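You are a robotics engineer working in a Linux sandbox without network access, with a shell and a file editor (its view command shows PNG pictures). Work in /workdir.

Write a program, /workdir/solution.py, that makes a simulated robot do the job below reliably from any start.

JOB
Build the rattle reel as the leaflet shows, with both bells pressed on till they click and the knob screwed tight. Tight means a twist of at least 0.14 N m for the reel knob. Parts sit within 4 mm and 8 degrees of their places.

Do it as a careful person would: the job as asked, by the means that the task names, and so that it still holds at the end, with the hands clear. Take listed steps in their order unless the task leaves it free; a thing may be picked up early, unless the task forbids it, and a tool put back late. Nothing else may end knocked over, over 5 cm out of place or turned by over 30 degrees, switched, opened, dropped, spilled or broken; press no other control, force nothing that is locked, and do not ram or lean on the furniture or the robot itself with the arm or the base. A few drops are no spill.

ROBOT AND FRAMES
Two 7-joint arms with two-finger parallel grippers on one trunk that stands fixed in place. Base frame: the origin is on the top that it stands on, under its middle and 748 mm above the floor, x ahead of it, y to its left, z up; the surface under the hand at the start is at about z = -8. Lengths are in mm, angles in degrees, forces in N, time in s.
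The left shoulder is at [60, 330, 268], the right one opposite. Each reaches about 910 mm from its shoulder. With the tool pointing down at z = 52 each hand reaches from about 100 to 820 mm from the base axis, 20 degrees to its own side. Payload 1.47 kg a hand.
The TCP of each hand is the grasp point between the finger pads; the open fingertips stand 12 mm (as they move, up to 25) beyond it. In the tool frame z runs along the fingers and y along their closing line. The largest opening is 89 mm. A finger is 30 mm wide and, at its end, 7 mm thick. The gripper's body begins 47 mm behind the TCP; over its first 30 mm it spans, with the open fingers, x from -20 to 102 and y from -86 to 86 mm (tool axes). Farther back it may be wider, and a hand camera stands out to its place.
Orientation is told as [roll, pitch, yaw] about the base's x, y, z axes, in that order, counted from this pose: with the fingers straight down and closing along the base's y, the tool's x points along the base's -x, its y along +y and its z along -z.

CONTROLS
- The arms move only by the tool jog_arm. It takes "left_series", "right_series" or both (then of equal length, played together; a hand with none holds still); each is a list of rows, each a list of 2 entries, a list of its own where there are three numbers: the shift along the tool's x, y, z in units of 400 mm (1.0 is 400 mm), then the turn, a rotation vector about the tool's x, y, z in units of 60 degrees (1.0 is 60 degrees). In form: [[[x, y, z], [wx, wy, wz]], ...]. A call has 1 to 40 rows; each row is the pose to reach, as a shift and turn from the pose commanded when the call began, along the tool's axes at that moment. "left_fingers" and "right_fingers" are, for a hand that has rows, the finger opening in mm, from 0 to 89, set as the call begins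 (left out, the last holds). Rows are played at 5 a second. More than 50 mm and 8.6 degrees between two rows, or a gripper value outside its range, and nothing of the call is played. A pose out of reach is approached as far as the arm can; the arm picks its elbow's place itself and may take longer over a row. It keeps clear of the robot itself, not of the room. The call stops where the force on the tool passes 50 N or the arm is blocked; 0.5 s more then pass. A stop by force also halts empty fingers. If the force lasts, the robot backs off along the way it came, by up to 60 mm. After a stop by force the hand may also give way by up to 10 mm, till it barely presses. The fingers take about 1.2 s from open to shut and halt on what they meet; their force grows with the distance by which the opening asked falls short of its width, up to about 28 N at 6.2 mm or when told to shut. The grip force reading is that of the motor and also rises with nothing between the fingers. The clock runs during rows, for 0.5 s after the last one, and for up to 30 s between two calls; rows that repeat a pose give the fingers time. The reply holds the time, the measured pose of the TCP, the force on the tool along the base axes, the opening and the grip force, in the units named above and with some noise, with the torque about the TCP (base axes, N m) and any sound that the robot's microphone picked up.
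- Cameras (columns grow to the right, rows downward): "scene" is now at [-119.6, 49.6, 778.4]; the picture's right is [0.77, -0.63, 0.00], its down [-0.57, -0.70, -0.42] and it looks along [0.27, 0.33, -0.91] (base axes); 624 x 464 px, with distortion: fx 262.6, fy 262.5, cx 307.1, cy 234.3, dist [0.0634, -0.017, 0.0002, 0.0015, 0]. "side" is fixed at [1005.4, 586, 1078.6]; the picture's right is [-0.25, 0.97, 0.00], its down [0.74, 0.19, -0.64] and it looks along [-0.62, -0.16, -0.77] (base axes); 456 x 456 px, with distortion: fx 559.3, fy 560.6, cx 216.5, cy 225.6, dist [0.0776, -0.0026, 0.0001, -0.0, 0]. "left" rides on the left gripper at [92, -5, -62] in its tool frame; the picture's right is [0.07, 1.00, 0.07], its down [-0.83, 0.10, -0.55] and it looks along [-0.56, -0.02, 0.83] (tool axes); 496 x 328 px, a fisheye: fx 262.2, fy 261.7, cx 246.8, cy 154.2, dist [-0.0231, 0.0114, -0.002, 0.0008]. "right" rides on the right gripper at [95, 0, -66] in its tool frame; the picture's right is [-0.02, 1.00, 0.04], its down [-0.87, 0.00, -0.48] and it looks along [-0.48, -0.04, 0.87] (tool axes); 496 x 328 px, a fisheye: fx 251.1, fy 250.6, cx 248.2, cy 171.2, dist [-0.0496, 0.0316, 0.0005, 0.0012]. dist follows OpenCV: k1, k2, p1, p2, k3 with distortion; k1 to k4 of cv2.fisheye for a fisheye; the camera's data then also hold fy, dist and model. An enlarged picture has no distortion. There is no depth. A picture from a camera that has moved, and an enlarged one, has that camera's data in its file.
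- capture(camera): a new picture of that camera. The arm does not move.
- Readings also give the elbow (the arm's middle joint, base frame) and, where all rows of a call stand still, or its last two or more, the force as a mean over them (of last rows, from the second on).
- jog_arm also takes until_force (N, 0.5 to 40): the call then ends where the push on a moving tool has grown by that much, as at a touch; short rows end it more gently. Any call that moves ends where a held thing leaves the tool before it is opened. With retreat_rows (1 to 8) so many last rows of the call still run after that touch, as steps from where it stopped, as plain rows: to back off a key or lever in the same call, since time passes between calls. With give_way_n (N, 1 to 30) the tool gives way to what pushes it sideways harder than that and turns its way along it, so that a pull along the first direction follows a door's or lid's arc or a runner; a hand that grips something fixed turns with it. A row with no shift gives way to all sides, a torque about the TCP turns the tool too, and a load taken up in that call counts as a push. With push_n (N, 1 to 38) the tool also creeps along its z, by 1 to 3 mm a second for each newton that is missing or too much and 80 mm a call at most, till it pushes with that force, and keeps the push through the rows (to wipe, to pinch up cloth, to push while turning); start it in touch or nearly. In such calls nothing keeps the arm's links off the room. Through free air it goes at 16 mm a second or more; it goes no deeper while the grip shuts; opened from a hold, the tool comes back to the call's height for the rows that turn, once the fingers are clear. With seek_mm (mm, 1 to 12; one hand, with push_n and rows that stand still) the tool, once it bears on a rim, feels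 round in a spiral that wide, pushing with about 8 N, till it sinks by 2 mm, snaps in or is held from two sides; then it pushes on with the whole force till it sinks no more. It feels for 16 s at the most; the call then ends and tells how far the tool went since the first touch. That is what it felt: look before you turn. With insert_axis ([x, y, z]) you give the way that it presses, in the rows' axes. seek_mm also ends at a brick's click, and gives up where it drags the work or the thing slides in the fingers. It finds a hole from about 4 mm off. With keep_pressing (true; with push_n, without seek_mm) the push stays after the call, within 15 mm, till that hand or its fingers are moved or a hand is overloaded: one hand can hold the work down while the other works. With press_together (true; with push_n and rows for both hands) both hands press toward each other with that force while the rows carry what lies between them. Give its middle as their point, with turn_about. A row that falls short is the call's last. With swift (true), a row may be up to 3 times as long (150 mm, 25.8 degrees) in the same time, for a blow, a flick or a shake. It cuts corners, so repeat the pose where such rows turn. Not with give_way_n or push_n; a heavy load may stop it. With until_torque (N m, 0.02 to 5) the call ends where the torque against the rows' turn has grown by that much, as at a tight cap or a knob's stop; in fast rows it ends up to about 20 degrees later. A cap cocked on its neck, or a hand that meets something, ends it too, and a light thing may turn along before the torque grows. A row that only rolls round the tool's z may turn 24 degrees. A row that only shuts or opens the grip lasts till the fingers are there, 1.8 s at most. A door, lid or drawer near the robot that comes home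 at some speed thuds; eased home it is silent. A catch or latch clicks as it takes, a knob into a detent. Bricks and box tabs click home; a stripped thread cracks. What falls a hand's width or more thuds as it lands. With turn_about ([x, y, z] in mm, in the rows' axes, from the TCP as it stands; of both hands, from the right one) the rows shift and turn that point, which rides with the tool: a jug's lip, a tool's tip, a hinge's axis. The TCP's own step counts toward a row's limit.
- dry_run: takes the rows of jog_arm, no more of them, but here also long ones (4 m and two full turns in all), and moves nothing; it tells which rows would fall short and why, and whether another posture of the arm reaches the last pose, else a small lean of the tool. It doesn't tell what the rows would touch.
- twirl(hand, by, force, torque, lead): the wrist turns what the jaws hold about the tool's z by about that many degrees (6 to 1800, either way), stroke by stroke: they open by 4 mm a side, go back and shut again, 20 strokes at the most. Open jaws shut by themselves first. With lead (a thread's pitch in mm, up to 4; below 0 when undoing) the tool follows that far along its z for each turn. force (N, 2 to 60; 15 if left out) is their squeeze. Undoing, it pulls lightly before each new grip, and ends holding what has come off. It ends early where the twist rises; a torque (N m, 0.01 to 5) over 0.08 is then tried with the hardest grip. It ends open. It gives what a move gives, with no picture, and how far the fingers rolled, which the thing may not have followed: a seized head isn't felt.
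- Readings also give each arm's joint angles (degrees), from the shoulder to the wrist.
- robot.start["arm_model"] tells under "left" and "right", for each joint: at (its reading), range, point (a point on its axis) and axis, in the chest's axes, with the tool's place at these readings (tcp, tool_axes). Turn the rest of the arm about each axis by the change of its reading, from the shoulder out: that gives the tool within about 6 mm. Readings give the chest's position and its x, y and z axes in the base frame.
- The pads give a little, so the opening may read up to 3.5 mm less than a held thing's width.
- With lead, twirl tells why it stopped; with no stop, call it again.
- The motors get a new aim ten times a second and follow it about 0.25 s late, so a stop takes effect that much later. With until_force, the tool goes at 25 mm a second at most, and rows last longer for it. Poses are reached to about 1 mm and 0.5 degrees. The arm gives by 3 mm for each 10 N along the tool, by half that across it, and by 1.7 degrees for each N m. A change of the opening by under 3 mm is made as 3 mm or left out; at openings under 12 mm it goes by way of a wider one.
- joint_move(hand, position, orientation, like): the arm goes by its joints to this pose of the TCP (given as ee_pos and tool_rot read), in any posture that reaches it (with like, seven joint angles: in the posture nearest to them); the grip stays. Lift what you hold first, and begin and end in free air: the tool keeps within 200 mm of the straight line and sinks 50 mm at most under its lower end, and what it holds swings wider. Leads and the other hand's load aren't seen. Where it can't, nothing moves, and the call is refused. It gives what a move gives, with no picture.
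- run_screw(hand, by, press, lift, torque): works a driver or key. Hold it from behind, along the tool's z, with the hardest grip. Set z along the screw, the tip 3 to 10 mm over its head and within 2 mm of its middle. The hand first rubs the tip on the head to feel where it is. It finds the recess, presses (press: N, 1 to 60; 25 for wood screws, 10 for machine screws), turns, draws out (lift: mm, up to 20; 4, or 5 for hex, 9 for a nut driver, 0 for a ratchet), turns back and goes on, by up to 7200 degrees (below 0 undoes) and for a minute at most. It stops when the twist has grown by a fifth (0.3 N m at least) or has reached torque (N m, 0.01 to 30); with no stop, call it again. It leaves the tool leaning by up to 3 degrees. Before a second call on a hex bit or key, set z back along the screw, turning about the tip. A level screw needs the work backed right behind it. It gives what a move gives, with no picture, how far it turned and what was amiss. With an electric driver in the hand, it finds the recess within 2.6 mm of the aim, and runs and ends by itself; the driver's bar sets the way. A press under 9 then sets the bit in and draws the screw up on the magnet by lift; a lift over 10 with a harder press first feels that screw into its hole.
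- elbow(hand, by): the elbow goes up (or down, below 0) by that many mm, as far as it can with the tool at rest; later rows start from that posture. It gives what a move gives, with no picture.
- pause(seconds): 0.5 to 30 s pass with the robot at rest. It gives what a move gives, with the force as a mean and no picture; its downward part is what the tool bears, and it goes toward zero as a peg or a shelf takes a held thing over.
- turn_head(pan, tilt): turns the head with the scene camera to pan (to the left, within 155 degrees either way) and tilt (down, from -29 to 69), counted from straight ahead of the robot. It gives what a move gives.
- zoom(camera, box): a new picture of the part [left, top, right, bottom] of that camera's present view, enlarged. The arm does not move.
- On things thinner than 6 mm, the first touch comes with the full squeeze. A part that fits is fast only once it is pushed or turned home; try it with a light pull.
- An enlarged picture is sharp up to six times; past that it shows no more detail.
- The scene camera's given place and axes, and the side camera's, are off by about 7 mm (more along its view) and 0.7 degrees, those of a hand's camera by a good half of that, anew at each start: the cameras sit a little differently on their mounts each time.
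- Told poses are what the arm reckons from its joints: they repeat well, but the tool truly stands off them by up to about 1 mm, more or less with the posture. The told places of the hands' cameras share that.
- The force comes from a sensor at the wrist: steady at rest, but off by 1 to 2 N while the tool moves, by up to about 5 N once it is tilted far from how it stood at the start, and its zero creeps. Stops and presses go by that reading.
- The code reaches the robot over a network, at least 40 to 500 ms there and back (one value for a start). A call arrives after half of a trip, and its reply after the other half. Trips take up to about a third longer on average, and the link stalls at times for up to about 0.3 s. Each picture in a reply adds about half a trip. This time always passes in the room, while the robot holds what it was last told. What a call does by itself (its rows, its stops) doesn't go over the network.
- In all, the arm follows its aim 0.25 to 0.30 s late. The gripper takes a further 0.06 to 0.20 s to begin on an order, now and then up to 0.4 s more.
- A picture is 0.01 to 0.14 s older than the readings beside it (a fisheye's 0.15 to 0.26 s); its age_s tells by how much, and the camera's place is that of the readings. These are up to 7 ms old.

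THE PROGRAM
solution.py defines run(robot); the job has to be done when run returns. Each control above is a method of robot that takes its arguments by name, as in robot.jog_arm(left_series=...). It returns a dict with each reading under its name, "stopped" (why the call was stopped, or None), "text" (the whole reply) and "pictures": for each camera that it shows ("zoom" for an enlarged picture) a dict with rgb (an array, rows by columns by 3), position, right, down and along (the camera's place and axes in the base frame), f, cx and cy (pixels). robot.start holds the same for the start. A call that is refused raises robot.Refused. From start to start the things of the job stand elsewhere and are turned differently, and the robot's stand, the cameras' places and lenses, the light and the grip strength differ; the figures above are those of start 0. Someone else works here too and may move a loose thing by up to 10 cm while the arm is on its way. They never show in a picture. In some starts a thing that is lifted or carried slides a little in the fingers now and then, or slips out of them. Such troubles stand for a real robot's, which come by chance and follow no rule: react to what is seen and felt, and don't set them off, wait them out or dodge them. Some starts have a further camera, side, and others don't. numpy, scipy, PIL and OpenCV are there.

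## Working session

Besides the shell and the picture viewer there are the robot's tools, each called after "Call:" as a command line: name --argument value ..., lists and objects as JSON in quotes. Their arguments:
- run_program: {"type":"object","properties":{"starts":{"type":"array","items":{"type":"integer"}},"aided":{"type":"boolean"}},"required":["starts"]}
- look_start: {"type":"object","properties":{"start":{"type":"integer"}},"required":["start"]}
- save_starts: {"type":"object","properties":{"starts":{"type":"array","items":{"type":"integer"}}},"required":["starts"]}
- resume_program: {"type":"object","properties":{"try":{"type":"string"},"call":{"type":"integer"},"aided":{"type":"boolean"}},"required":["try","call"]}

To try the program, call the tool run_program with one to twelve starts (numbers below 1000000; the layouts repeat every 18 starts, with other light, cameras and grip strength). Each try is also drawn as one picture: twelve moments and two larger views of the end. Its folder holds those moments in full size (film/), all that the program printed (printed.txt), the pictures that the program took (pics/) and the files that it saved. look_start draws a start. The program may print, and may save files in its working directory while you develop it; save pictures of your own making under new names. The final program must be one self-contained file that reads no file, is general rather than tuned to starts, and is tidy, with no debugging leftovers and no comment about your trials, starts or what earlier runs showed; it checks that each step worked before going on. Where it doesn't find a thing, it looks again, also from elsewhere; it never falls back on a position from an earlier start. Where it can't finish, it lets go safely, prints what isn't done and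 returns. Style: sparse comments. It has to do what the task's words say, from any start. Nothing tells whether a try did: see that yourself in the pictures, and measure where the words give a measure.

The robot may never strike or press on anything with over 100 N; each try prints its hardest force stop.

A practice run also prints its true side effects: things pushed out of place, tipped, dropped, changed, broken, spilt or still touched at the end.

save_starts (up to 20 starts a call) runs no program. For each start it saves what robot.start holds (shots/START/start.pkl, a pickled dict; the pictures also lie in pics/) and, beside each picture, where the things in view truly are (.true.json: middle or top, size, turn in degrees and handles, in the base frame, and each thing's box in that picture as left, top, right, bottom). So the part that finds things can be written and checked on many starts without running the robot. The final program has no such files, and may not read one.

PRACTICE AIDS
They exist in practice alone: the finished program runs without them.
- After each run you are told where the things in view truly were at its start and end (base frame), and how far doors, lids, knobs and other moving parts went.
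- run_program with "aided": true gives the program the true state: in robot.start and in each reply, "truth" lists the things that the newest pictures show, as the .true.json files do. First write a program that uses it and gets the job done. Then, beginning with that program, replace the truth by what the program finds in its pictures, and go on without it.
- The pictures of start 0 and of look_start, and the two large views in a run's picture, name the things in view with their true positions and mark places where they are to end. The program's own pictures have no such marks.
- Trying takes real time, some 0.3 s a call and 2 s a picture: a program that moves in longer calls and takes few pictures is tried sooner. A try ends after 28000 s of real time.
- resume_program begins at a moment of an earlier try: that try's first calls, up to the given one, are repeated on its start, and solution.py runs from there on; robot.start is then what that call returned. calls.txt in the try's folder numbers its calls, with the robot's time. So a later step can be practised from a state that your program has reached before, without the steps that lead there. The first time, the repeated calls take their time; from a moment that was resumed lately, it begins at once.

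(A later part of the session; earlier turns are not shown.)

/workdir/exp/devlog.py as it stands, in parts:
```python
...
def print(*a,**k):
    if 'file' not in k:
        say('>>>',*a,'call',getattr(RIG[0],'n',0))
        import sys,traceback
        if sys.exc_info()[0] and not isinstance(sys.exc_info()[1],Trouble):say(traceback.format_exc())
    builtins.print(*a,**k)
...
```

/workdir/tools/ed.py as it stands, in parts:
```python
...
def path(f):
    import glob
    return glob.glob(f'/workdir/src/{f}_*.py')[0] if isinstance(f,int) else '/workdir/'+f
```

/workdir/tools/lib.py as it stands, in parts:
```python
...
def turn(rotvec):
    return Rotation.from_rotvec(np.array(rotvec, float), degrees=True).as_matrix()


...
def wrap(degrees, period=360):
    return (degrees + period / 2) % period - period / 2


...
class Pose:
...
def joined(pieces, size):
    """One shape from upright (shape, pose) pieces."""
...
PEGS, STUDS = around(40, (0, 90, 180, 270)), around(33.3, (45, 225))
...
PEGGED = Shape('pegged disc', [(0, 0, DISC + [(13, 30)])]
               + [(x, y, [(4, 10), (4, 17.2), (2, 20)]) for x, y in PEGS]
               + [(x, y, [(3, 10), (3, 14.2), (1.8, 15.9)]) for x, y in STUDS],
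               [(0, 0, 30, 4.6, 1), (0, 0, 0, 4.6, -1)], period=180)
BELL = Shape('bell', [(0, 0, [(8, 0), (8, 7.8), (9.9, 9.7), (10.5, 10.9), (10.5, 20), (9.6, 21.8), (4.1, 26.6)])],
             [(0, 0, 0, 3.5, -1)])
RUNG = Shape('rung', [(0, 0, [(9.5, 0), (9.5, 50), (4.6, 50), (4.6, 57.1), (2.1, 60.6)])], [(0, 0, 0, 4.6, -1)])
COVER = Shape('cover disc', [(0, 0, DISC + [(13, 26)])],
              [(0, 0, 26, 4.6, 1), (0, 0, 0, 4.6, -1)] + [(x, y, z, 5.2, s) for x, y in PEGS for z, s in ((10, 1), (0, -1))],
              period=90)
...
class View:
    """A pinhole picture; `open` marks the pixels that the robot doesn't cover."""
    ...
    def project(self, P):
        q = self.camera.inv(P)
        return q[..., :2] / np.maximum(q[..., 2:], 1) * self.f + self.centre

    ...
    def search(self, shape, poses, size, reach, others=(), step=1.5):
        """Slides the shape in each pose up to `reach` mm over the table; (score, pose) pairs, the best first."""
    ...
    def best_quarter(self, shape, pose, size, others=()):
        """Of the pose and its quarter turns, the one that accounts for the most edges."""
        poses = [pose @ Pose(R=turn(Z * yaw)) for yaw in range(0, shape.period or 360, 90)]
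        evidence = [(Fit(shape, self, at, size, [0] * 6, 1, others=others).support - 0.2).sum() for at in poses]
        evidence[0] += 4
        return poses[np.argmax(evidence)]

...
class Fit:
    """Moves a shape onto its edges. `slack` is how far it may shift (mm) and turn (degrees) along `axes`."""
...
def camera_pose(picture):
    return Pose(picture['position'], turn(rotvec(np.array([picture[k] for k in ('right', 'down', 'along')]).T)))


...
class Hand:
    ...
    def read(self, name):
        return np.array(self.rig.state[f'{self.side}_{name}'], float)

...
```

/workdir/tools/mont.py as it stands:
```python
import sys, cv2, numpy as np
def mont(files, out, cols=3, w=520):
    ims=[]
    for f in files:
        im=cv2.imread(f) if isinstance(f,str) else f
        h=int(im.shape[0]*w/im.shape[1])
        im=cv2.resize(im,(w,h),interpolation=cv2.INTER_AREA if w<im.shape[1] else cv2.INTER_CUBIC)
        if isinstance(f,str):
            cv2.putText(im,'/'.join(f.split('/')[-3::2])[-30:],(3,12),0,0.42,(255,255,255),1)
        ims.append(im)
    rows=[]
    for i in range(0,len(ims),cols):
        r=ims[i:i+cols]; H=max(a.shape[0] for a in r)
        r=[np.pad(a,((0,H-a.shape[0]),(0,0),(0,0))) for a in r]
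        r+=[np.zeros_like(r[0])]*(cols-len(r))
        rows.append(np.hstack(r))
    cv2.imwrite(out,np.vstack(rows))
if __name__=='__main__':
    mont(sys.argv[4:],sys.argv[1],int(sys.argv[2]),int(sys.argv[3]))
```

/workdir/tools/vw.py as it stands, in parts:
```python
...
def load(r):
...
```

Call:
run_program --starts '[232,233,234,235,236,237,238,245]'

```text
start 232: the program ran to its end; ended at 1169 s after 641 calls; force stops 0; side effects: none; picture: runs/037_start232/film.png
truly, at the start (base frame, mm): reel wall plate middle [174.0, -71.0, 54.0], turned -56.0 degrees; axle spacer middle [441.0, -86.0, 2.0], turned -23.0 degrees; pegged disc middle [437.0, 235.0, 9.0], turned -36.0 degrees; reel rung middle [345.0, 1.0, 24.0], turned 165.0 degrees; reel rung middle [397.0, -184.0, 24.0], turned -114.0 degrees; reel rung middle [316.0, -182.0, 24.0], turned -150.0 degrees; reel rung middle [281.0, -262.0, 24.0], turned 44.0 degrees; cover disc middle [240.0, 210.0, 8.0], turned 23.0 degrees; sleigh bell middle [335.0, -286.0, 5.0], turned -162.0 degrees; sleigh bell middle [447.0, 14.0, 5.0], turned -92.0 degrees; reel knob middle [393.0, -120.0, 5.0], turned 123.0 degrees; reel leaflet middle [611.0, -71.0, 122.0], turned -87.0 degrees; decoy wing middle [367.0, -425.0, 8.0], turned -81.0 degrees; decoy wing middle [253.0, -438.0, 8.0], turned -131.0 degrees; decoy back middle [514.0, -531.0, 19.0], turned -137.0 degrees; decoy tail middle [473.0, -660.0, 8.0], turned -74.0 degrees
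truly, at the end (base frame, mm): reel wall plate middle [161.0, -67.0, 54.0], turned -53.0 degrees; axle spacer middle [161.0, -67.0, 19.0], turned 22.0 degrees; pegged disc middle [161.0, -67.0, 39.0], turned 128.0 degrees; reel rung middle [191.0, -44.0, 62.0], turned -173.0 degrees; reel rung middle [185.0, -96.0, 62.0], turned -123.0 degrees; reel rung middle [132.0, -90.0, 62.0], turned -67.0 degrees; reel rung middle [139.0, -38.0, 62.0], turned 82.0 degrees; cover disc middle [161.0, -67.0, 93.0], turned 38.0 degrees; sleigh bell middle [192.0, -71.0, 47.0], turned 18.0 degrees; sleigh bell middle [131.0, -63.0, 47.0], turned 28.0 degrees; reel knob middle [161.0, -67.0, 115.0], turned 141.0 degrees
Setback: the plate is not where it was
Setback: the bell is not where it seemed to be
Setback: the bell is not where it seemed to be
Setback: no hand gets at the rung
The reel is built: both bells clicked and the knob is tight.

start 233: the program ran to its end; ended at 1270 s after 619 calls; force stops 0; side effects: none; picture: runs/037_start233/film.png
truly, at the start (base frame, mm): reel wall plate middle [413.0, 5.0, 58.0], turned -171.0 degrees; axle spacer middle [404.0, -167.0, 5.0], turned -121.0 degrees; pegged disc middle [179.0, 38.0, 13.0], turned 12.0 degrees; reel rung middle [427.0, 91.0, 27.0], turned 53.0 degrees; reel rung middle [579.0, 4.0, 27.0], turned -157.0 degrees; reel rung middle [636.0, 258.0, 27.0], turned -165.0 degrees; reel rung middle [513.0, 119.0, 27.0], turned -143.0 degrees; cover disc middle [149.0, -168.0, 11.0], turned -167.0 degrees; sleigh bell middle [638.0, 24.0, 8.0], turned 107.0 degrees; sleigh bell middle [588.0, 81.0, 8.0], turned 56.0 degrees; reel knob middle [430.0, 162.0, 8.0], turned 54.0 degrees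; reel leaflet middle [401.0, 340.0, 123.0], turned 7.0 degrees
truly, at the end (base frame, mm): reel wall plate middle [415.0, 8.0, 58.0], turned -168.0 degrees; axle spacer middle [415.0, 8.0, 22.0], turned -105.0 degrees; pegged disc middle [415.0, 9.0, 43.0], turned 99.0 degrees; reel rung middle [422.0, -29.0, 67.0], turned -147.0 degrees; reel rung middle [409.0, 46.0, 67.0], turned -74.0 degrees; reel rung middle [453.0, 15.0, 67.0], turned -96.0 degrees; reel rung middle [378.0, 2.0, 67.0], turned -135.0 degrees; cover disc middle [415.0, 8.0, 98.0], turned -80.0 degrees; sleigh bell middle [390.0, 27.0, 51.0], turned 46.0 degrees; sleigh bell middle [441.0, -10.0, 51.0], turned -21.0 degrees; reel knob middle [415.0, 8.0, 121.0], turned -37.0 degrees
Setback: the plate is not where it was
Setback: the bell is not in the fingers
Setback: the plate is not where it was
Setback: the plate is not where it was
Setback: the plate is not where it was
Setback: the cover disc is not in the fingers
The reel is built: both bells clicked and the knob is tight.

start 234: the program ran to its end; ended at 1088 s after 546 calls; force stops 0; side effects: none; picture: runs/037_start234/film.png
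truly, at the start (base frame, mm): reel wall plate middle [259.0, 419.0, 54.0], turned -178.0 degrees; axle spacer middle [378.0, 450.0, -1.0], turned 127.0 degrees; pegged disc middle [363.0, 659.0, 7.0], turned -179.0 degrees; reel rung middle [453.0, 270.0, 22.0], turned 128.0 degrees; reel rung middle [248.0, 205.0, 22.0], turned -108.0 degrees; reel rung middle [151.0, 99.0, 22.0], turned 101.0 degrees; reel rung middle [385.0, 173.0, 22.0], turned 15.0 degrees; cover disc middle [89.0, 562.0, 5.0], turned -13.0 degrees; sleigh bell middle [424.0, 106.0, 2.0], turned 6.0 degrees; sleigh bell middle [38.0, 103.0, 2.0], turned 34.0 degrees; reel knob middle [404.0, 266.0, 2.0], turned 28.0 degrees; decoy back middle [410.0, -79.0, 16.0], turned -95.0 degrees; decoy wing middle [329.0, -107.0, 4.0], turned -91.0 degrees; decoy wing middle [225.0, -50.0, 4.0], turned -136.0 degrees; reel leaflet middle [585.0, 377.0, 128.0], turned -85.0 degrees; label feeder middle [107.0, 1007.0, 27.0], turned -86.0 degrees
truly, at the end (base frame, mm): reel wall plate middle [261.0, 421.0, 54.0], turned -173.0 degrees; axle spacer middle [261.0, 421.0, 17.0], turned 105.0 degrees; pegged disc middle [262.0, 421.0, 38.0], turned -173.0 degrees; reel rung middle [301.0, 425.0, 62.0], turned 150.0 degrees; reel rung middle [223.0, 416.0, 62.0], turned 4.0 degrees; reel rung middle [267.0, 382.0, 62.0], turned -14.0 degrees; reel rung middle [257.0, 459.0, 62.0], turned -10.0 degrees; cover disc middle [261.0, 421.0, 94.0], turned -173.0 degrees; sleigh bell middle [242.0, 396.0, 46.0], turned 139.0 degrees; sleigh bell middle [282.0, 446.0, 46.0], turned 52.0 degrees; reel knob middle [261.0, 421.0, 118.0], turned -62.0 degrees
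Setback: the cover disc is not where it seemed to be
The reel is built: both bells clicked and the knob is tight.

start 235: the program ran to its end; ended at 1366 s after 599 calls; force stops 0; side effects: none; picture: runs/037_start235/film.png
truly, at the start (base frame, mm): reel wall plate middle [324.0, -1.0, 52.0], turned -101.0 degrees; axle spacer middle [195.0, -151.0, -3.0], turned 117.0 degrees; pegged disc middle [358.0, 270.0, 5.0], turned -174.0 degrees; reel rung middle [345.0, -171.0, 20.0], turned 73.0 degrees; reel rung middle [219.0, 85.0, 20.0], turned -35.0 degrees; reel rung middle [382.0, -112.0, 20.0], turned 34.0 degrees; reel rung middle [204.0, -248.0, 20.0], turned -15.0 degrees; cover disc middle [222.0, 203.0, 3.0], turned 86.0 degrees; sleigh bell middle [129.0, 29.0, 0.0], turned -133.0 degrees; sleigh bell middle [150.0, -88.0, 0.0], turned -127.0 degrees; reel knob middle [351.0, 168.0, 0.0], turned 53.0 degrees; reel leaflet middle [605.0, -82.0, 131.0], turned -88.0 degrees; decoy wing middle [315.0, -453.0, 3.0], turned -83.0 degrees; decoy back middle [386.0, -503.0, 13.0], turned -95.0 degrees; decoy wing middle [199.0, -421.0, 3.0], turned -89.0 degrees
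truly, at the end (base frame, mm): reel wall plate middle [325.0, 0.0, 52.0], turned -96.0 degrees; axle spacer middle [326.0, -1.0, 15.0], turned 124.0 degrees; pegged disc middle [325.0, -1.0, 36.0], turned 83.0 degrees; reel rung middle [321.0, -39.0, 60.0], turned 65.0 degrees; reel rung middle [287.0, 4.0, 60.0], turned -133.0 degrees; reel rung middle [364.0, -5.0, 60.0], turned 27.0 degrees; reel rung middle [330.0, 38.0, 60.0], turned 158.0 degrees; cover disc middle [325.0, 0.0, 92.0], turned 83.0 degrees; sleigh bell middle [306.0, 25.0, 44.0], turned -69.0 degrees; sleigh bell middle [345.0, -26.0, 44.0], turned -43.0 degrees; reel knob middle [325.0, 0.0, 116.0], turned -70.0 degrees
Setback: the pegged disc is not in the fingers
Setback: the pegged disc lies otherwise than it seemed
Setback: the bell is not in the fingers
The reel is built: both bells clicked and the knob is tight.

start 236: the program ran to its end; ended at 1052 s after 507 calls; force stops 0; side effects: none; picture: runs/037_start236/film.png
truly, at the start (base frame, mm): reel wall plate middle [276.0, -40.0, 58.0], turned -94.0 degrees; axle spacer middle [183.0, 120.0, 3.0], turned -139.0 degrees; pegged disc middle [407.0, 141.0, 11.0], turned -38.0 degrees; reel rung middle [310.0, -320.0, 26.0], turned 119.0 degrees; reel rung middle [139.0, -50.0, 26.0], turned 1.0 degrees; reel rung middle [474.0, -63.0, 26.0], turned 3.0 degrees; reel rung middle [419.0, -91.0, 26.0], turned 100.0 degrees; cover disc middle [227.0, 214.0, 9.0], turned -74.0 degrees; sleigh bell middle [453.0, -288.0, 6.0], turned 141.0 degrees; sleigh bell middle [293.0, -174.0, 6.0], turned -44.0 degrees; reel knob middle [432.0, 35.0, 6.0], turned -133.0 degrees; reel leaflet middle [624.0, -135.0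, 119.0], turned -87.0 degrees; decoy back middle [461.0, -547.0, 19.0], turned -132.0 degrees; decoy wing middle [325.0, -520.0, 7.0], turned -127.0 degrees; decoy wing middle [239.0, -502.0, 7.0], turned -116.0 degrees
truly, at the end (base frame, mm): reel wall plate middle [278.0, -36.0, 58.0], turned -90.0 degrees; axle spacer middle [277.0, -36.0, 20.0], turned -172.0 degrees; pegged disc middle [278.0, -36.0, 42.0], turned -89.0 degrees; reel rung middle [238.0, -37.0, 67.0], turned -121.0 degrees; reel rung middle [277.0, 3.0, 67.0], turned 32.0 degrees; reel rung middle [317.0, -35.0, 67.0], turned -71.0 degrees; reel rung middle [278.0, -76.0, 67.0], turned 129.0 degrees; cover disc middle [277.0, -36.0, 99.0], turned 2.0 degrees; sleigh bell middle [254.0, -13.0, 50.0], turned 61.0 degrees; sleigh bell middle [301.0, -59.0, 50.0], turned 60.0 degrees; reel knob middle [278.0, -36.0, 123.0], turned -73.0 degrees
The reel is built: both bells clicked and the knob is tight.

start 237: the program ran to its end; ended at 1228 s after 607 calls; force stops 0; side effects: none; picture: runs/037_start237/film.png
truly, at the start (base frame, mm): reel wall plate middle [267.0, 55.0, 54.0], turned -24.0 degrees; axle spacer middle [88.0, -51.0, 0.0], turned -63.0 degrees; pegged disc middle [282.0, 227.0, 8.0], turned -73.0 degrees; reel rung middle [107.0, -230.0, 23.0], turned 66.0 degrees; reel rung middle [440.0, -214.0, 23.0], turned 9.0 degrees; reel rung middle [350.0, -91.0, 23.0], turned -138.0 degrees; reel rung middle [224.0, -95.0, 23.0], turned -53.0 degrees; cover disc middle [440.0, 393.0, 6.0], turned -68.0 degrees; sleigh bell middle [457.0, 85.0, 3.0], turned -16.0 degrees; sleigh bell middle [156.0, 285.0, 3.0], turned -38.0 degrees; reel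 knob middle [62.0, -150.0, 3.0], turned -23.0 degrees; decoy back middle [377.0, -348.0, 14.0], turned -109.0 degrees; reel leaflet middle [594.0, 63.0, 121.0], turned -91.0 degrees; decoy wing middle [258.0, -358.0, 6.0], turned -126.0 degrees; decoy wing middle [197.0, -329.0, 6.0], turned -122.0 degrees; decoy tail middle [432.0, -595.0, 5.0], turned -88.0 degrees
truly, at the end (base frame, mm): reel wall plate middle [190.0, 64.0, 54.0], turned -21.0 degrees; axle spacer middle [190.0, 63.0, 17.0], turned 33.0 degrees; pegged disc middle [191.0, 63.0, 39.0], turned -21.0 degrees; reel rung middle [155.0, 77.0, 63.0], turned -30.0 degrees; reel rung middle [205.0, 99.0, 63.0], turned 64.0 degrees; reel rung middle [227.0, 49.0, 63.0], turned -70.0 degrees; reel rung middle [177.0, 27.0, 63.0], turned -89.0 degrees; cover disc middle [191.0, 63.0, 95.0], turned 159.0 degrees; sleigh bell middle [161.0, 50.0, 47.0], turned -30.0 degrees; sleigh bell middle [220.0, 76.0, 47.0], turned -57.0 degrees; reel knob middle [190.0, 64.0, 118.0], turned -101.0 degrees
Setback: the plate is not where it was
The reel is built: both bells clicked and the knob is tight.

start 238: the program ran to its end; ended at 1498 s after 667 calls; force stops 0; side effects: none; picture: runs/037_start238/film.png
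truly, at the start (base frame, mm): reel wall plate middle [246.0, -28.0, 61.0], turned -89.0 degrees; axle spacer middle [4.0, 83.0, 6.0], turned -22.0 degrees; pegged disc middle [152.0, 196.0, 14.0], turned -89.0 degrees; reel rung middle [337.0, -77.0, 29.0], turned 70.0 degrees; reel rung middle [331.0, -122.0, 29.0], turned -54.0 degrees; reel rung middle [346.0, -204.0, 29.0], turned 151.0 degrees; reel rung middle [231.0, -218.0, 29.0], turned 143.0 degrees; cover disc middle [333.0, 330.0, 12.0], turned 67.0 degrees; sleigh bell middle [194.0, -308.0, 9.0], turned -89.0 degrees; sleigh bell middle [141.0, -197.0, 9.0], turned 109.0 degrees; reel knob middle [71.0, -72.0, 9.0], turned 163.0 degrees; reel leaflet middle [528.0, -23.0, 137.0], turned -86.0 degrees; decoy wing middle [277.0, -443.0, 11.0], turned -80.0 degrees; decoy back middle [371.0, -522.0, 21.0], turned -84.0 degrees; decoy wing middle [178.0, -426.0, 11.0], turned -90.0 degrees
truly, at the end (base frame, mm): reel wall plate middle [246.0, -16.0, 61.0], turned -83.0 degrees; axle spacer middle [245.0, -16.0, 23.0], turned -126.0 degrees; pegged disc middle [246.0, -16.0, 45.0], turned -80.0 degrees; reel rung middle [240.0, 22.0, 70.0], turned 154.0 degrees; reel rung middle [207.0, -23.0, 70.0], turned -60.0 degrees; reel rung middle [253.0, -55.0, 70.0], turned 176.0 degrees; reel rung middle [285.0, -10.0, 70.0], turned 79.0 degrees; cover disc middle [246.0, -17.0, 103.0], turned -81.0 degrees; sleigh bell middle [273.0, -35.0, 54.0], turned 32.0 degrees; sleigh bell middle [219.0, 3.0, 54.0], turned 64.0 degrees; reel knob middle [246.0, -16.0, 127.0], turned -31.0 degrees
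Setback: the spacer is not in the fingers
Setback: the bell is not in the fingers
Setback: the cover disc is not in the fingers
The reel is built: both bells clicked and the knob is tight.

start 245: the program ran to its end; ended at 1151 s after 637 calls; force stops 0; side effects: none; picture: runs/037_start245/film.png
truly, at the start (base frame, mm): reel wall plate middle [231.0, 280.0, 52.0], turned -90.0 degrees; axle spacer middle [273.0, 425.0, -2.0], turned 84.0 degrees; pegged disc middle [456.0, 629.0, 6.0], turned 11.0 degrees; reel rung middle [151.0, 414.0, 21.0], turned 167.0 degrees; reel rung middle [393.0, 216.0, 21.0], turned -171.0 degrees; reel rung middle [87.0, 137.0, 21.0], turned 75.0 degrees; reel rung middle [71.0, 223.0, 21.0], turned -50.0 degrees; cover disc middle [118.0, 658.0, 4.0], turned -171.0 degrees; sleigh bell middle [366.0, 295.0, 2.0], turned -127.0 degrees; sleigh bell middle [334.0, 456.0, 2.0], turned -92.0 degrees; reel knob middle [184.0, 451.0, 2.0], turned 87.0 degrees; decoy back middle [413.0, -58.0, 16.0], turned -107.0 degrees; decoy wing middle [318.0, -7.0, 4.0], turned -103.0 degrees; decoy wing middle [217.0, -46.0, 4.0], turned -95.0 degrees; reel leaflet middle [573.0, 281.0, 117.0], turned -82.0 degrees
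truly, at the end (base frame, mm): reel wall plate middle [232.0, 282.0, 52.0], turned -89.0 degrees; axle spacer middle [232.0, 283.0, 16.0], turned 24.0 degrees; pegged disc middle [232.0, 283.0, 37.0], turned -90.0 degrees; reel rung middle [232.0, 321.0, 61.0], turned -162.0 degrees; reel rung middle [270.0, 283.0, 61.0], turned -109.0 degrees; reel rung middle [232.0, 244.0, 61.0], turned 0.0 degrees; reel rung middle [193.0, 282.0, 61.0], turned 83.0 degrees; cover disc middle [232.0, 282.0, 93.0], turned 90.0 degrees; sleigh bell middle [209.0, 305.0, 45.0], turned -44.0 degrees; sleigh bell middle [254.0, 260.0, 45.0], turned 3.0 degrees; reel knob middle [232.0, 282.0, 116.0], turned -154.0 degrees
The reel is built: both bells clicked and the knob is tight.
```

```bash
cd /workdir; ls runs/037_start233/pics | grep png | tr '\n' ' '; P=runs/037_start233/pics; python tools/mont.py /tmp/a.png 8 210 $(ls $P/*_zoom.png | sed -n '6,69p')
```

```text
000_left.png 000_right.png 000_scene.png 000_side.png 009_zoom.png 010_zoom.png 011_zoom.png 012_zoom.png 013_zoom.png 017_zoom.png 019_zoom.png 022_zoom.png 024_zoom.png 028_zoom.png 031_zoom.png 035_zoom.png 057_zoom.png 064_zoom.png 067_zoom.png 069_zoom.png 083_zoom.png 086_zoom.png 087_zoom.png 090_zoom.png 094_zoom.png 100_zoom.png 105_zoom.png 106_zoom.png 120_zoom.png 124_zoom.png 126_zoom.png 133_zoom.png 137_zoom.png 143_zoom.png 147_zoom.png 156_zoom.png 162_zoom.png 171_zoom.png 172_zoom.png 175_zoom.png 178_zoom.png 187_zoom.png 191_zoom.png 200_zoom.png 206_zoom.png 210_zoom.png 211_zoom.png 223_zoom.png 227_zoom.png 250_zoom.png 256_zoom.png 262_zoom.png 265_zoom.png 274_zoom.png 279_zoom.png 283_zoom.png 293_zoom.png 298_zoom.png 302_zoom.png 303_zoom.png 316_zoom.png 319_zoom.png 343_zoom.png 349_zoom.png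 354_zoom.png 357_zoom.png 358_zoom.png 372_zoom.png 376_zoom.png 383_zoom.png 386_zoom.png 387_zoom.png 401_zoom.png 405_zoom.png 410_zoom.png 414_zoom.png 415_zoom.png 429_zoom.png 432_zoom.png 434_zoom.png 435_zoom.png 441_zoom.png 446_zoom.png 452_zoom.png 456_zoom.png 463_zoom.png 466_zoom.png 476_zoom.png 484_zoom.png 487_zoom.png 488_zoom.png 499_zoom.png 502_zoom.png 506_zoom.png 512_zoom.png 517_zoom.png 518_zoom.png 521_zoom.png 526_zoom.png 529_zoom.png 530_zoom.png 545_zoom.png 548_zoom.png 560_zoom.png 564_zoom.png 572_zoom.png 576_zoom.png 577_zoom.png 597_zoom.png 602_zoom.png 669_zoom.png 
```

View /tmp/a.png

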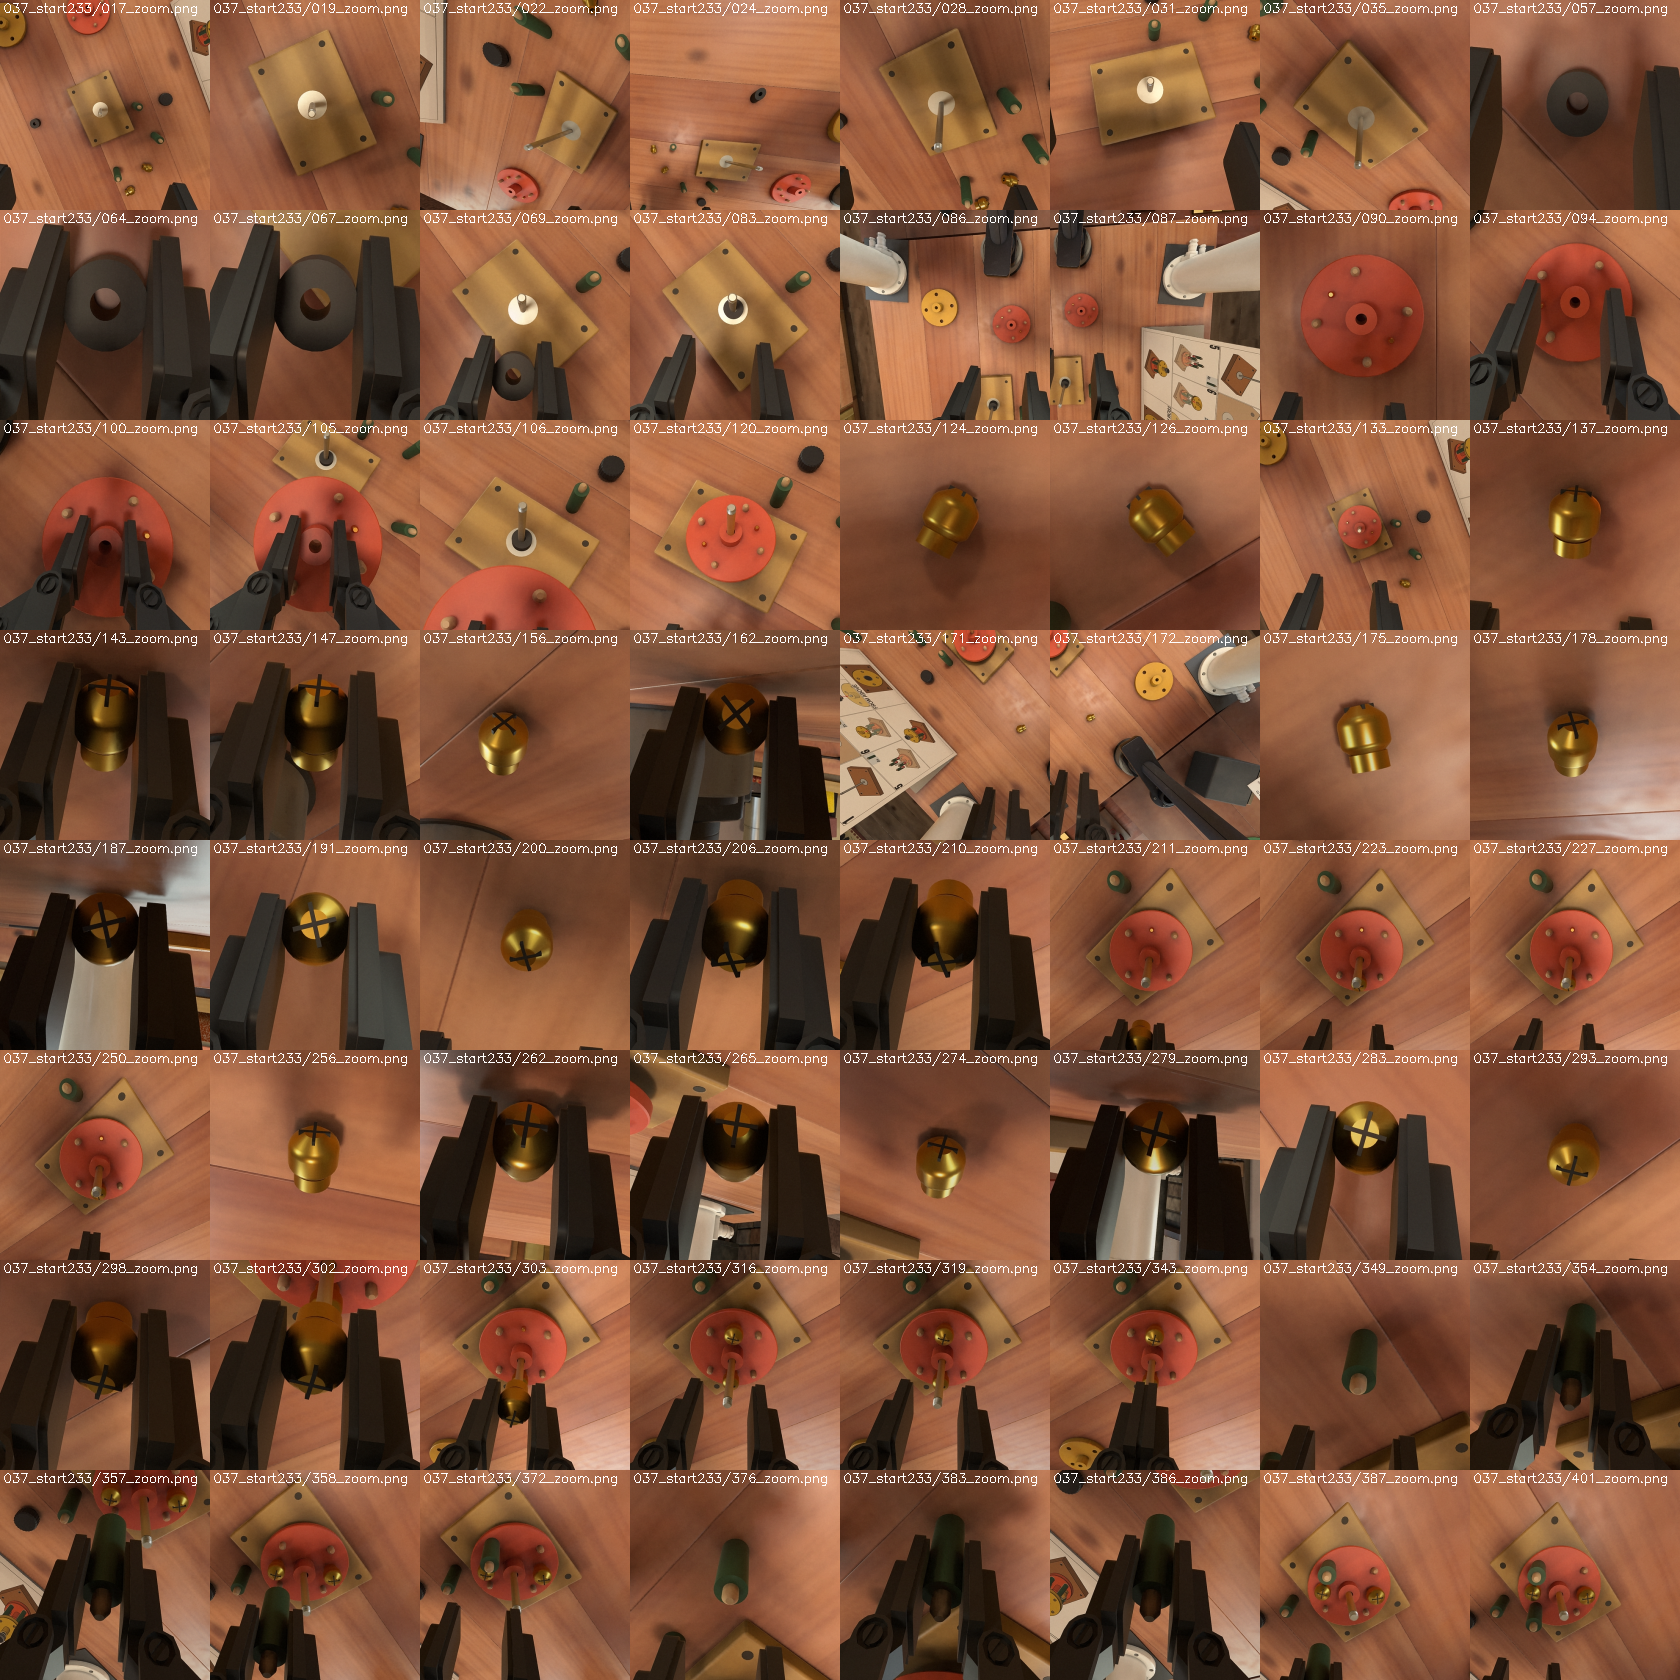

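```bash
cd /workdir && P=runs/037_start233/pics; python tools/mont.py /tmp/a.png 6 280 $(for i in 358 372 387 401 415 429 432 434 435 441 446 452 456 463 466 476 488 499 502 506 512 530 545 548 560 564 577 597 602 669; do echo $P/${i}_zoom.png; done)
```

```text
(no output)
```

View /tmp/a.png

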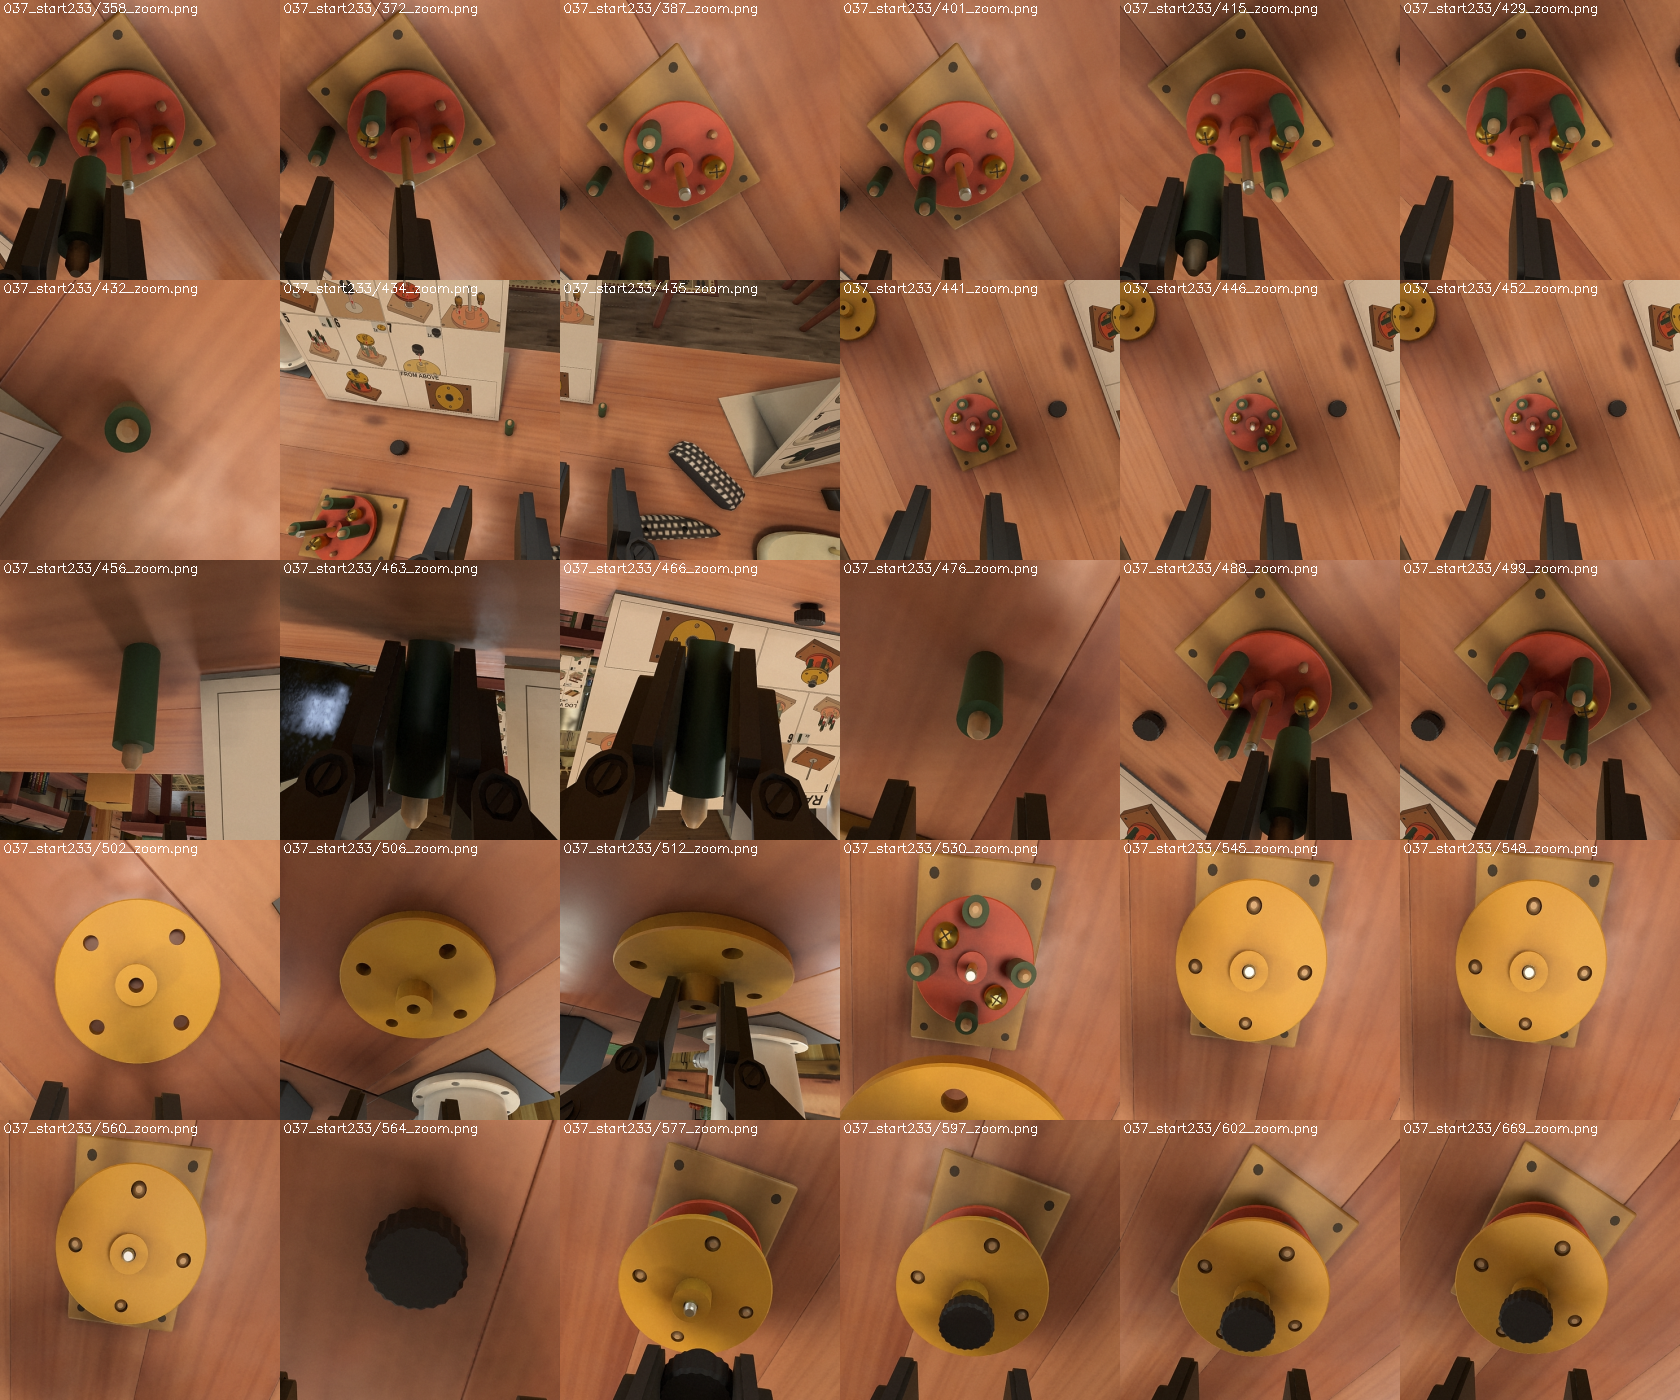

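```bash
cd /workdir && tail -n 135 runs/037_start233/calls.txt | head -50 | awk '{printf "%s:%s:%s  ", $1,$2,substr($4,1,4)}'; echo; python tools/mont.py /tmp/a.png 3 560 runs/037_start233/pics/{548,577,669}_zoom.png
```

```text
485:1023.3:jog_  486:1024.4:jog_  487:1025.5:jog_  488:1026.7:jog_  489:1029.0:jog_  490:1030.7:jog_  491:1034.0:jog_  492:1035.2:jog_  493:1037.2:jog_  494:1039.9:jog_  495:1040.0:zoom  496:1042.9:jog_  497:1043.9:join  498:1044.1:zoom  499:1048.4:jog_  500:1049.5:jog_  501:1052.5:jog_  502:1053.6:jog_  503:1054.7:jog_  504:1055.8:jog_  505:1057.1:jog_  506:1061.6:jog_  507:1062.9:jog_  508:1064.8:jog_  509:1069.3:jog_  510:1069.5:zoom  511:1072.3:jog_  512:1074.6:join  513:1075.7:jog_  514:1075.8:zoom  515:1078.0:jog_  516:1082.6:jog_  517:1083.7:jog_  518:1084.8:jog_  519:1085.9:jog_  520:1087.4:jog_  521:1087.6:zoom  522:1089.5:jog_  523:1091.9:join  524:1095.6:jog_  525:1095.8:zoom  526:1096.2:zoom  527:1099.4:jog_  528:1100.5:jog_  529:1101.8:jog_  530:1102.9:jog_  531:1104.0:jog_  532:1105.1:jog_  533:1106.2:jog_  534:1108.0:jog_  
```

View /tmp/a.png

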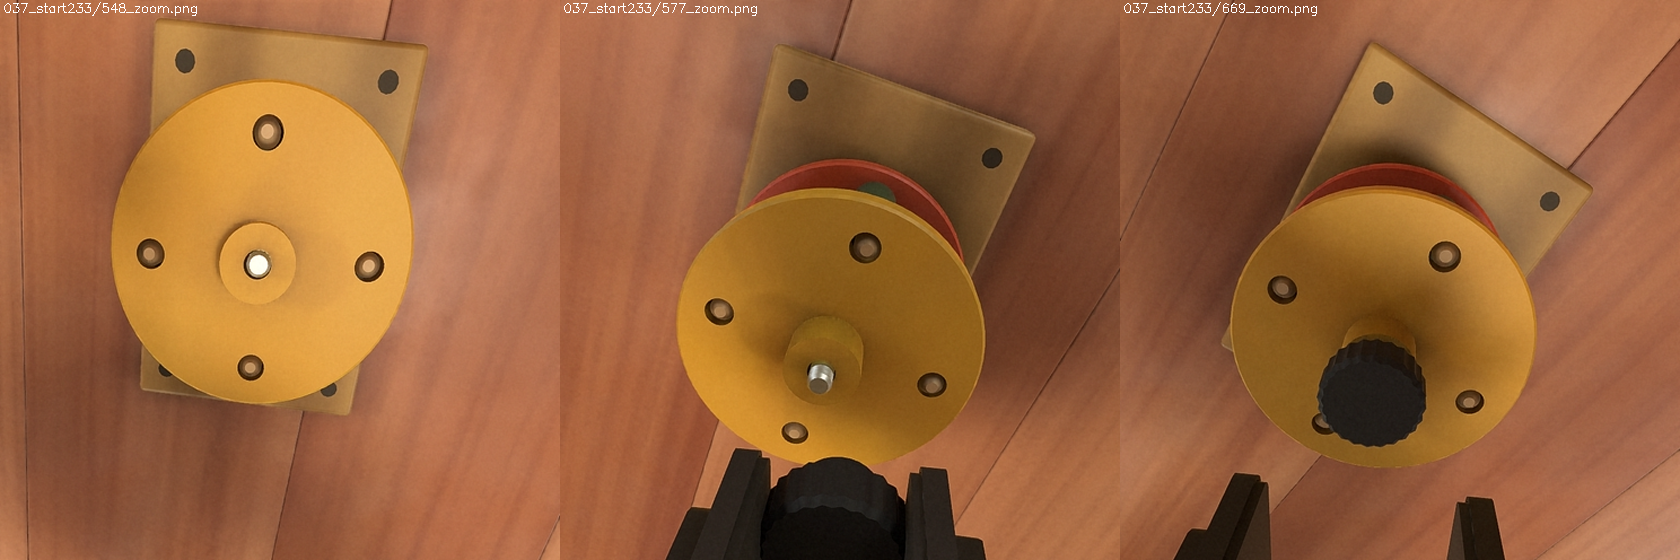

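```bash
cd /workdir && cat > /tmp/t233.py <<'E'
import sys, json; sys.path.insert(0,'tools')
import numpy as np, cv2
from PIL import Image
from lib import *
from mont import mont
P='runs/037_start233/pics/'
def view(i):
    d=json.load(open(P+f'{i}_zoom.json')); d['rgb']=np.array(Image.open(P+f'{i}_zoom.png').convert('RGB'))
    return View(d,camera_pose(d))
size=0.955
ims=[]
for i,cover in ((499,0),(530,0),(545,1),(548,1)):
    v=view(i)
    plate=Pose([414,7,58-63.1*size],turn(Z*-170))
    pieces=[(PEGGED,Pose())]+[(BELL,Pose(np.array([x,y,10])*size)) for x,y in STUDS]+[(RUNG,Pose(np.array([x,y,10])*size)) for x,y in PEGS]+[(COVER,Pose(Z*60*size))]*cover
    reel=joined(pieces,size)
    seat=plate@Pose(Z*32*size)
    _,pose=v.search(reel,[seat@Pose(R=turn(Z*y)) for y in range(-8,9,2)],size,12)[0]
    for span in (4,2):
        f=Fit(reel,v,pose,size,[3,3,6,1,1,3],span);pose=f.pose
    ev=[]
    for y in range(0,360,90):
        g=Fit(reel,v,pose@Pose(R=turn(Z*y)),size,[0]*6,1); ev.append((round((g.support-.2).sum(),1),len(g.support)))
        if y<180:
            im=v.rgb[...,::-1].astype(np.uint8).copy()
            for u,s in zip(v.project(g.pose(g.points*size)),g.support): cv2.circle(im,tuple(np.int32(u.round())),2,(255,255,0) if s>.2 else (255,0,255),-1)
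            ims.append(im)
    print(i,round(f.score,2),round(pose.yaw,1),ev)
mont(ims,'/tmp/a.png',4,420)
mont([P+f'{i}_zoom.png' for i in (517,518,521,526,529)],'/tmp/b.png',5,300)
E
python /tmp/t233.py | sed 's/np.float64//g'
```

```text
499 0.71 -168.6 [((501.8), 971), ((453.0), 1038), ((501.8), 971), ((453.5), 1038)]
530 0.79 -168.7 [((495.3), 834), ((413.5), 833), ((495.3), 834), ((413.5), 833)]
545 0.77 -168.8 [((249.3), 423), ((249.6), 423), ((249.3), 423), ((249.3), 423)]
548 0.77 -168.8 [((247.1), 424), ((247.1), 424), ((247.1), 424), ((247.1), 424)]
```

View /tmp/a.png

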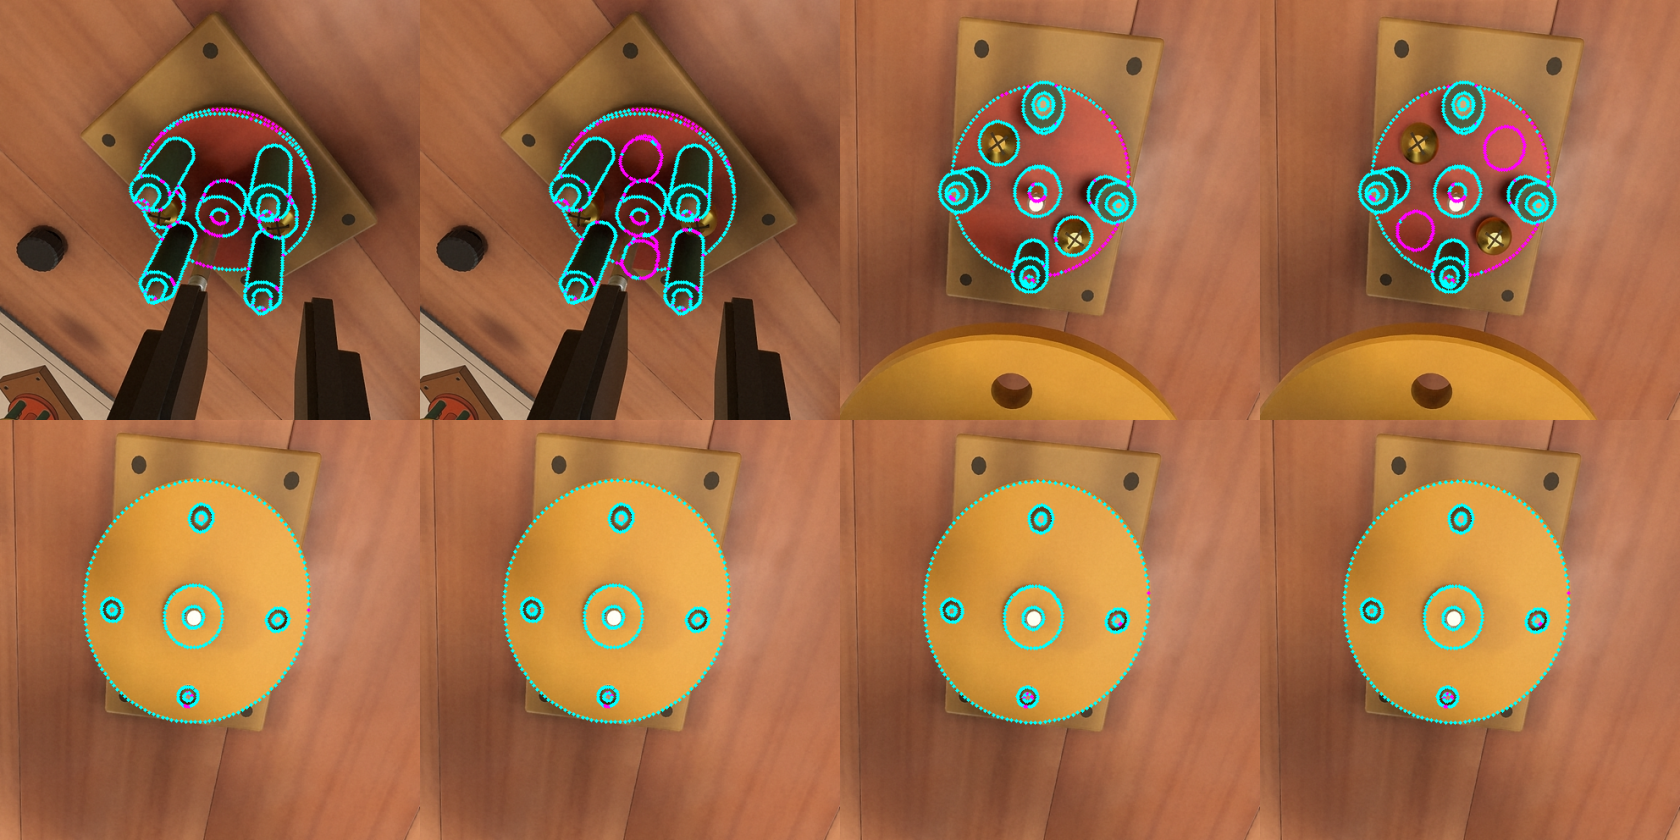

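View /tmp/b.png

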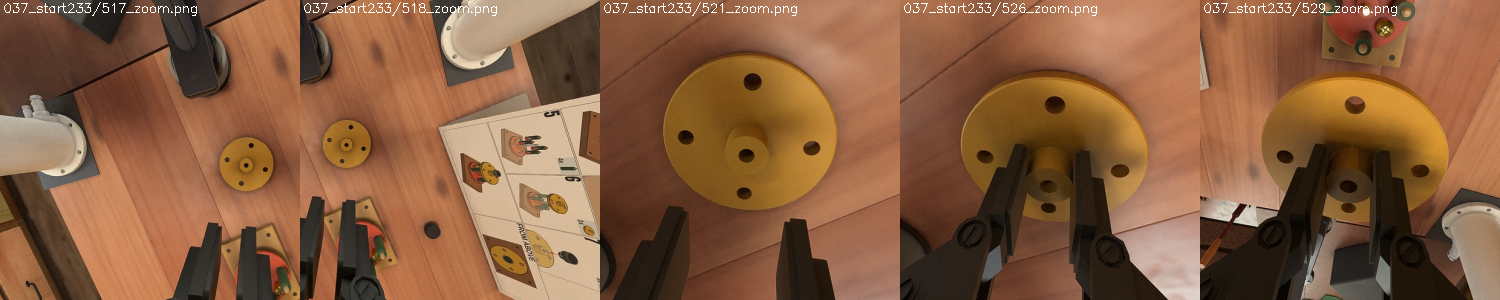

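```bash
cd /workdir && cat > /tmp/t233b.py <<'E'
exec(open('/tmp/t233.py').read().split('ims=[]')[0])
rng=np.random.default_rng(0)
v=view(545)
base=[(PEGGED,Pose())]+[(BELL,Pose(np.array([x,y,10])*size)) for x,y in STUDS]+[(RUNG,Pose(np.array([x,y,10])*size)) for x,y in PEGS]
reel=joined(base+[(COVER,Pose(Z*60*size))],size)
seat=Pose([414,7,58-63.1*size],turn(Z*-170))@Pose(Z*32*size)
_,pose=v.search(reel,[seat@Pose(R=turn(Z*y)) for y in range(-8,9,2)],size,12)[0]
for span in (4,2): pose=Fit(reel,v,pose,size,[3,3,6,1,1,3],span).pose
flips=0
for k in range(30):
    reel=joined(base+[(COVER,Pose(Z*60*size+np.r_[rng.normal(size=2)*.4,0]))],size)
    f=Fit(reel,v,pose+np.r_[rng.normal(size=2)*.6,rng.normal()*.5],size,[.5,.5,.3,.5,.5,3])
    flips+=abs(wrap(v.best_quarter(reel,f.pose,size).yaw-f.pose.yaw,180))>45
print('flips',flips,'of 30')
E
python /tmp/t233b.py; ls runs/037_start232/pics | grep -c png; P=runs/037_start232/pics; python tools/mont.py /tmp/a.png 10 168 $(ls $P/*_zoom.png | sed -n '14,133p')
```

```text
flips 0 of 30
120
```

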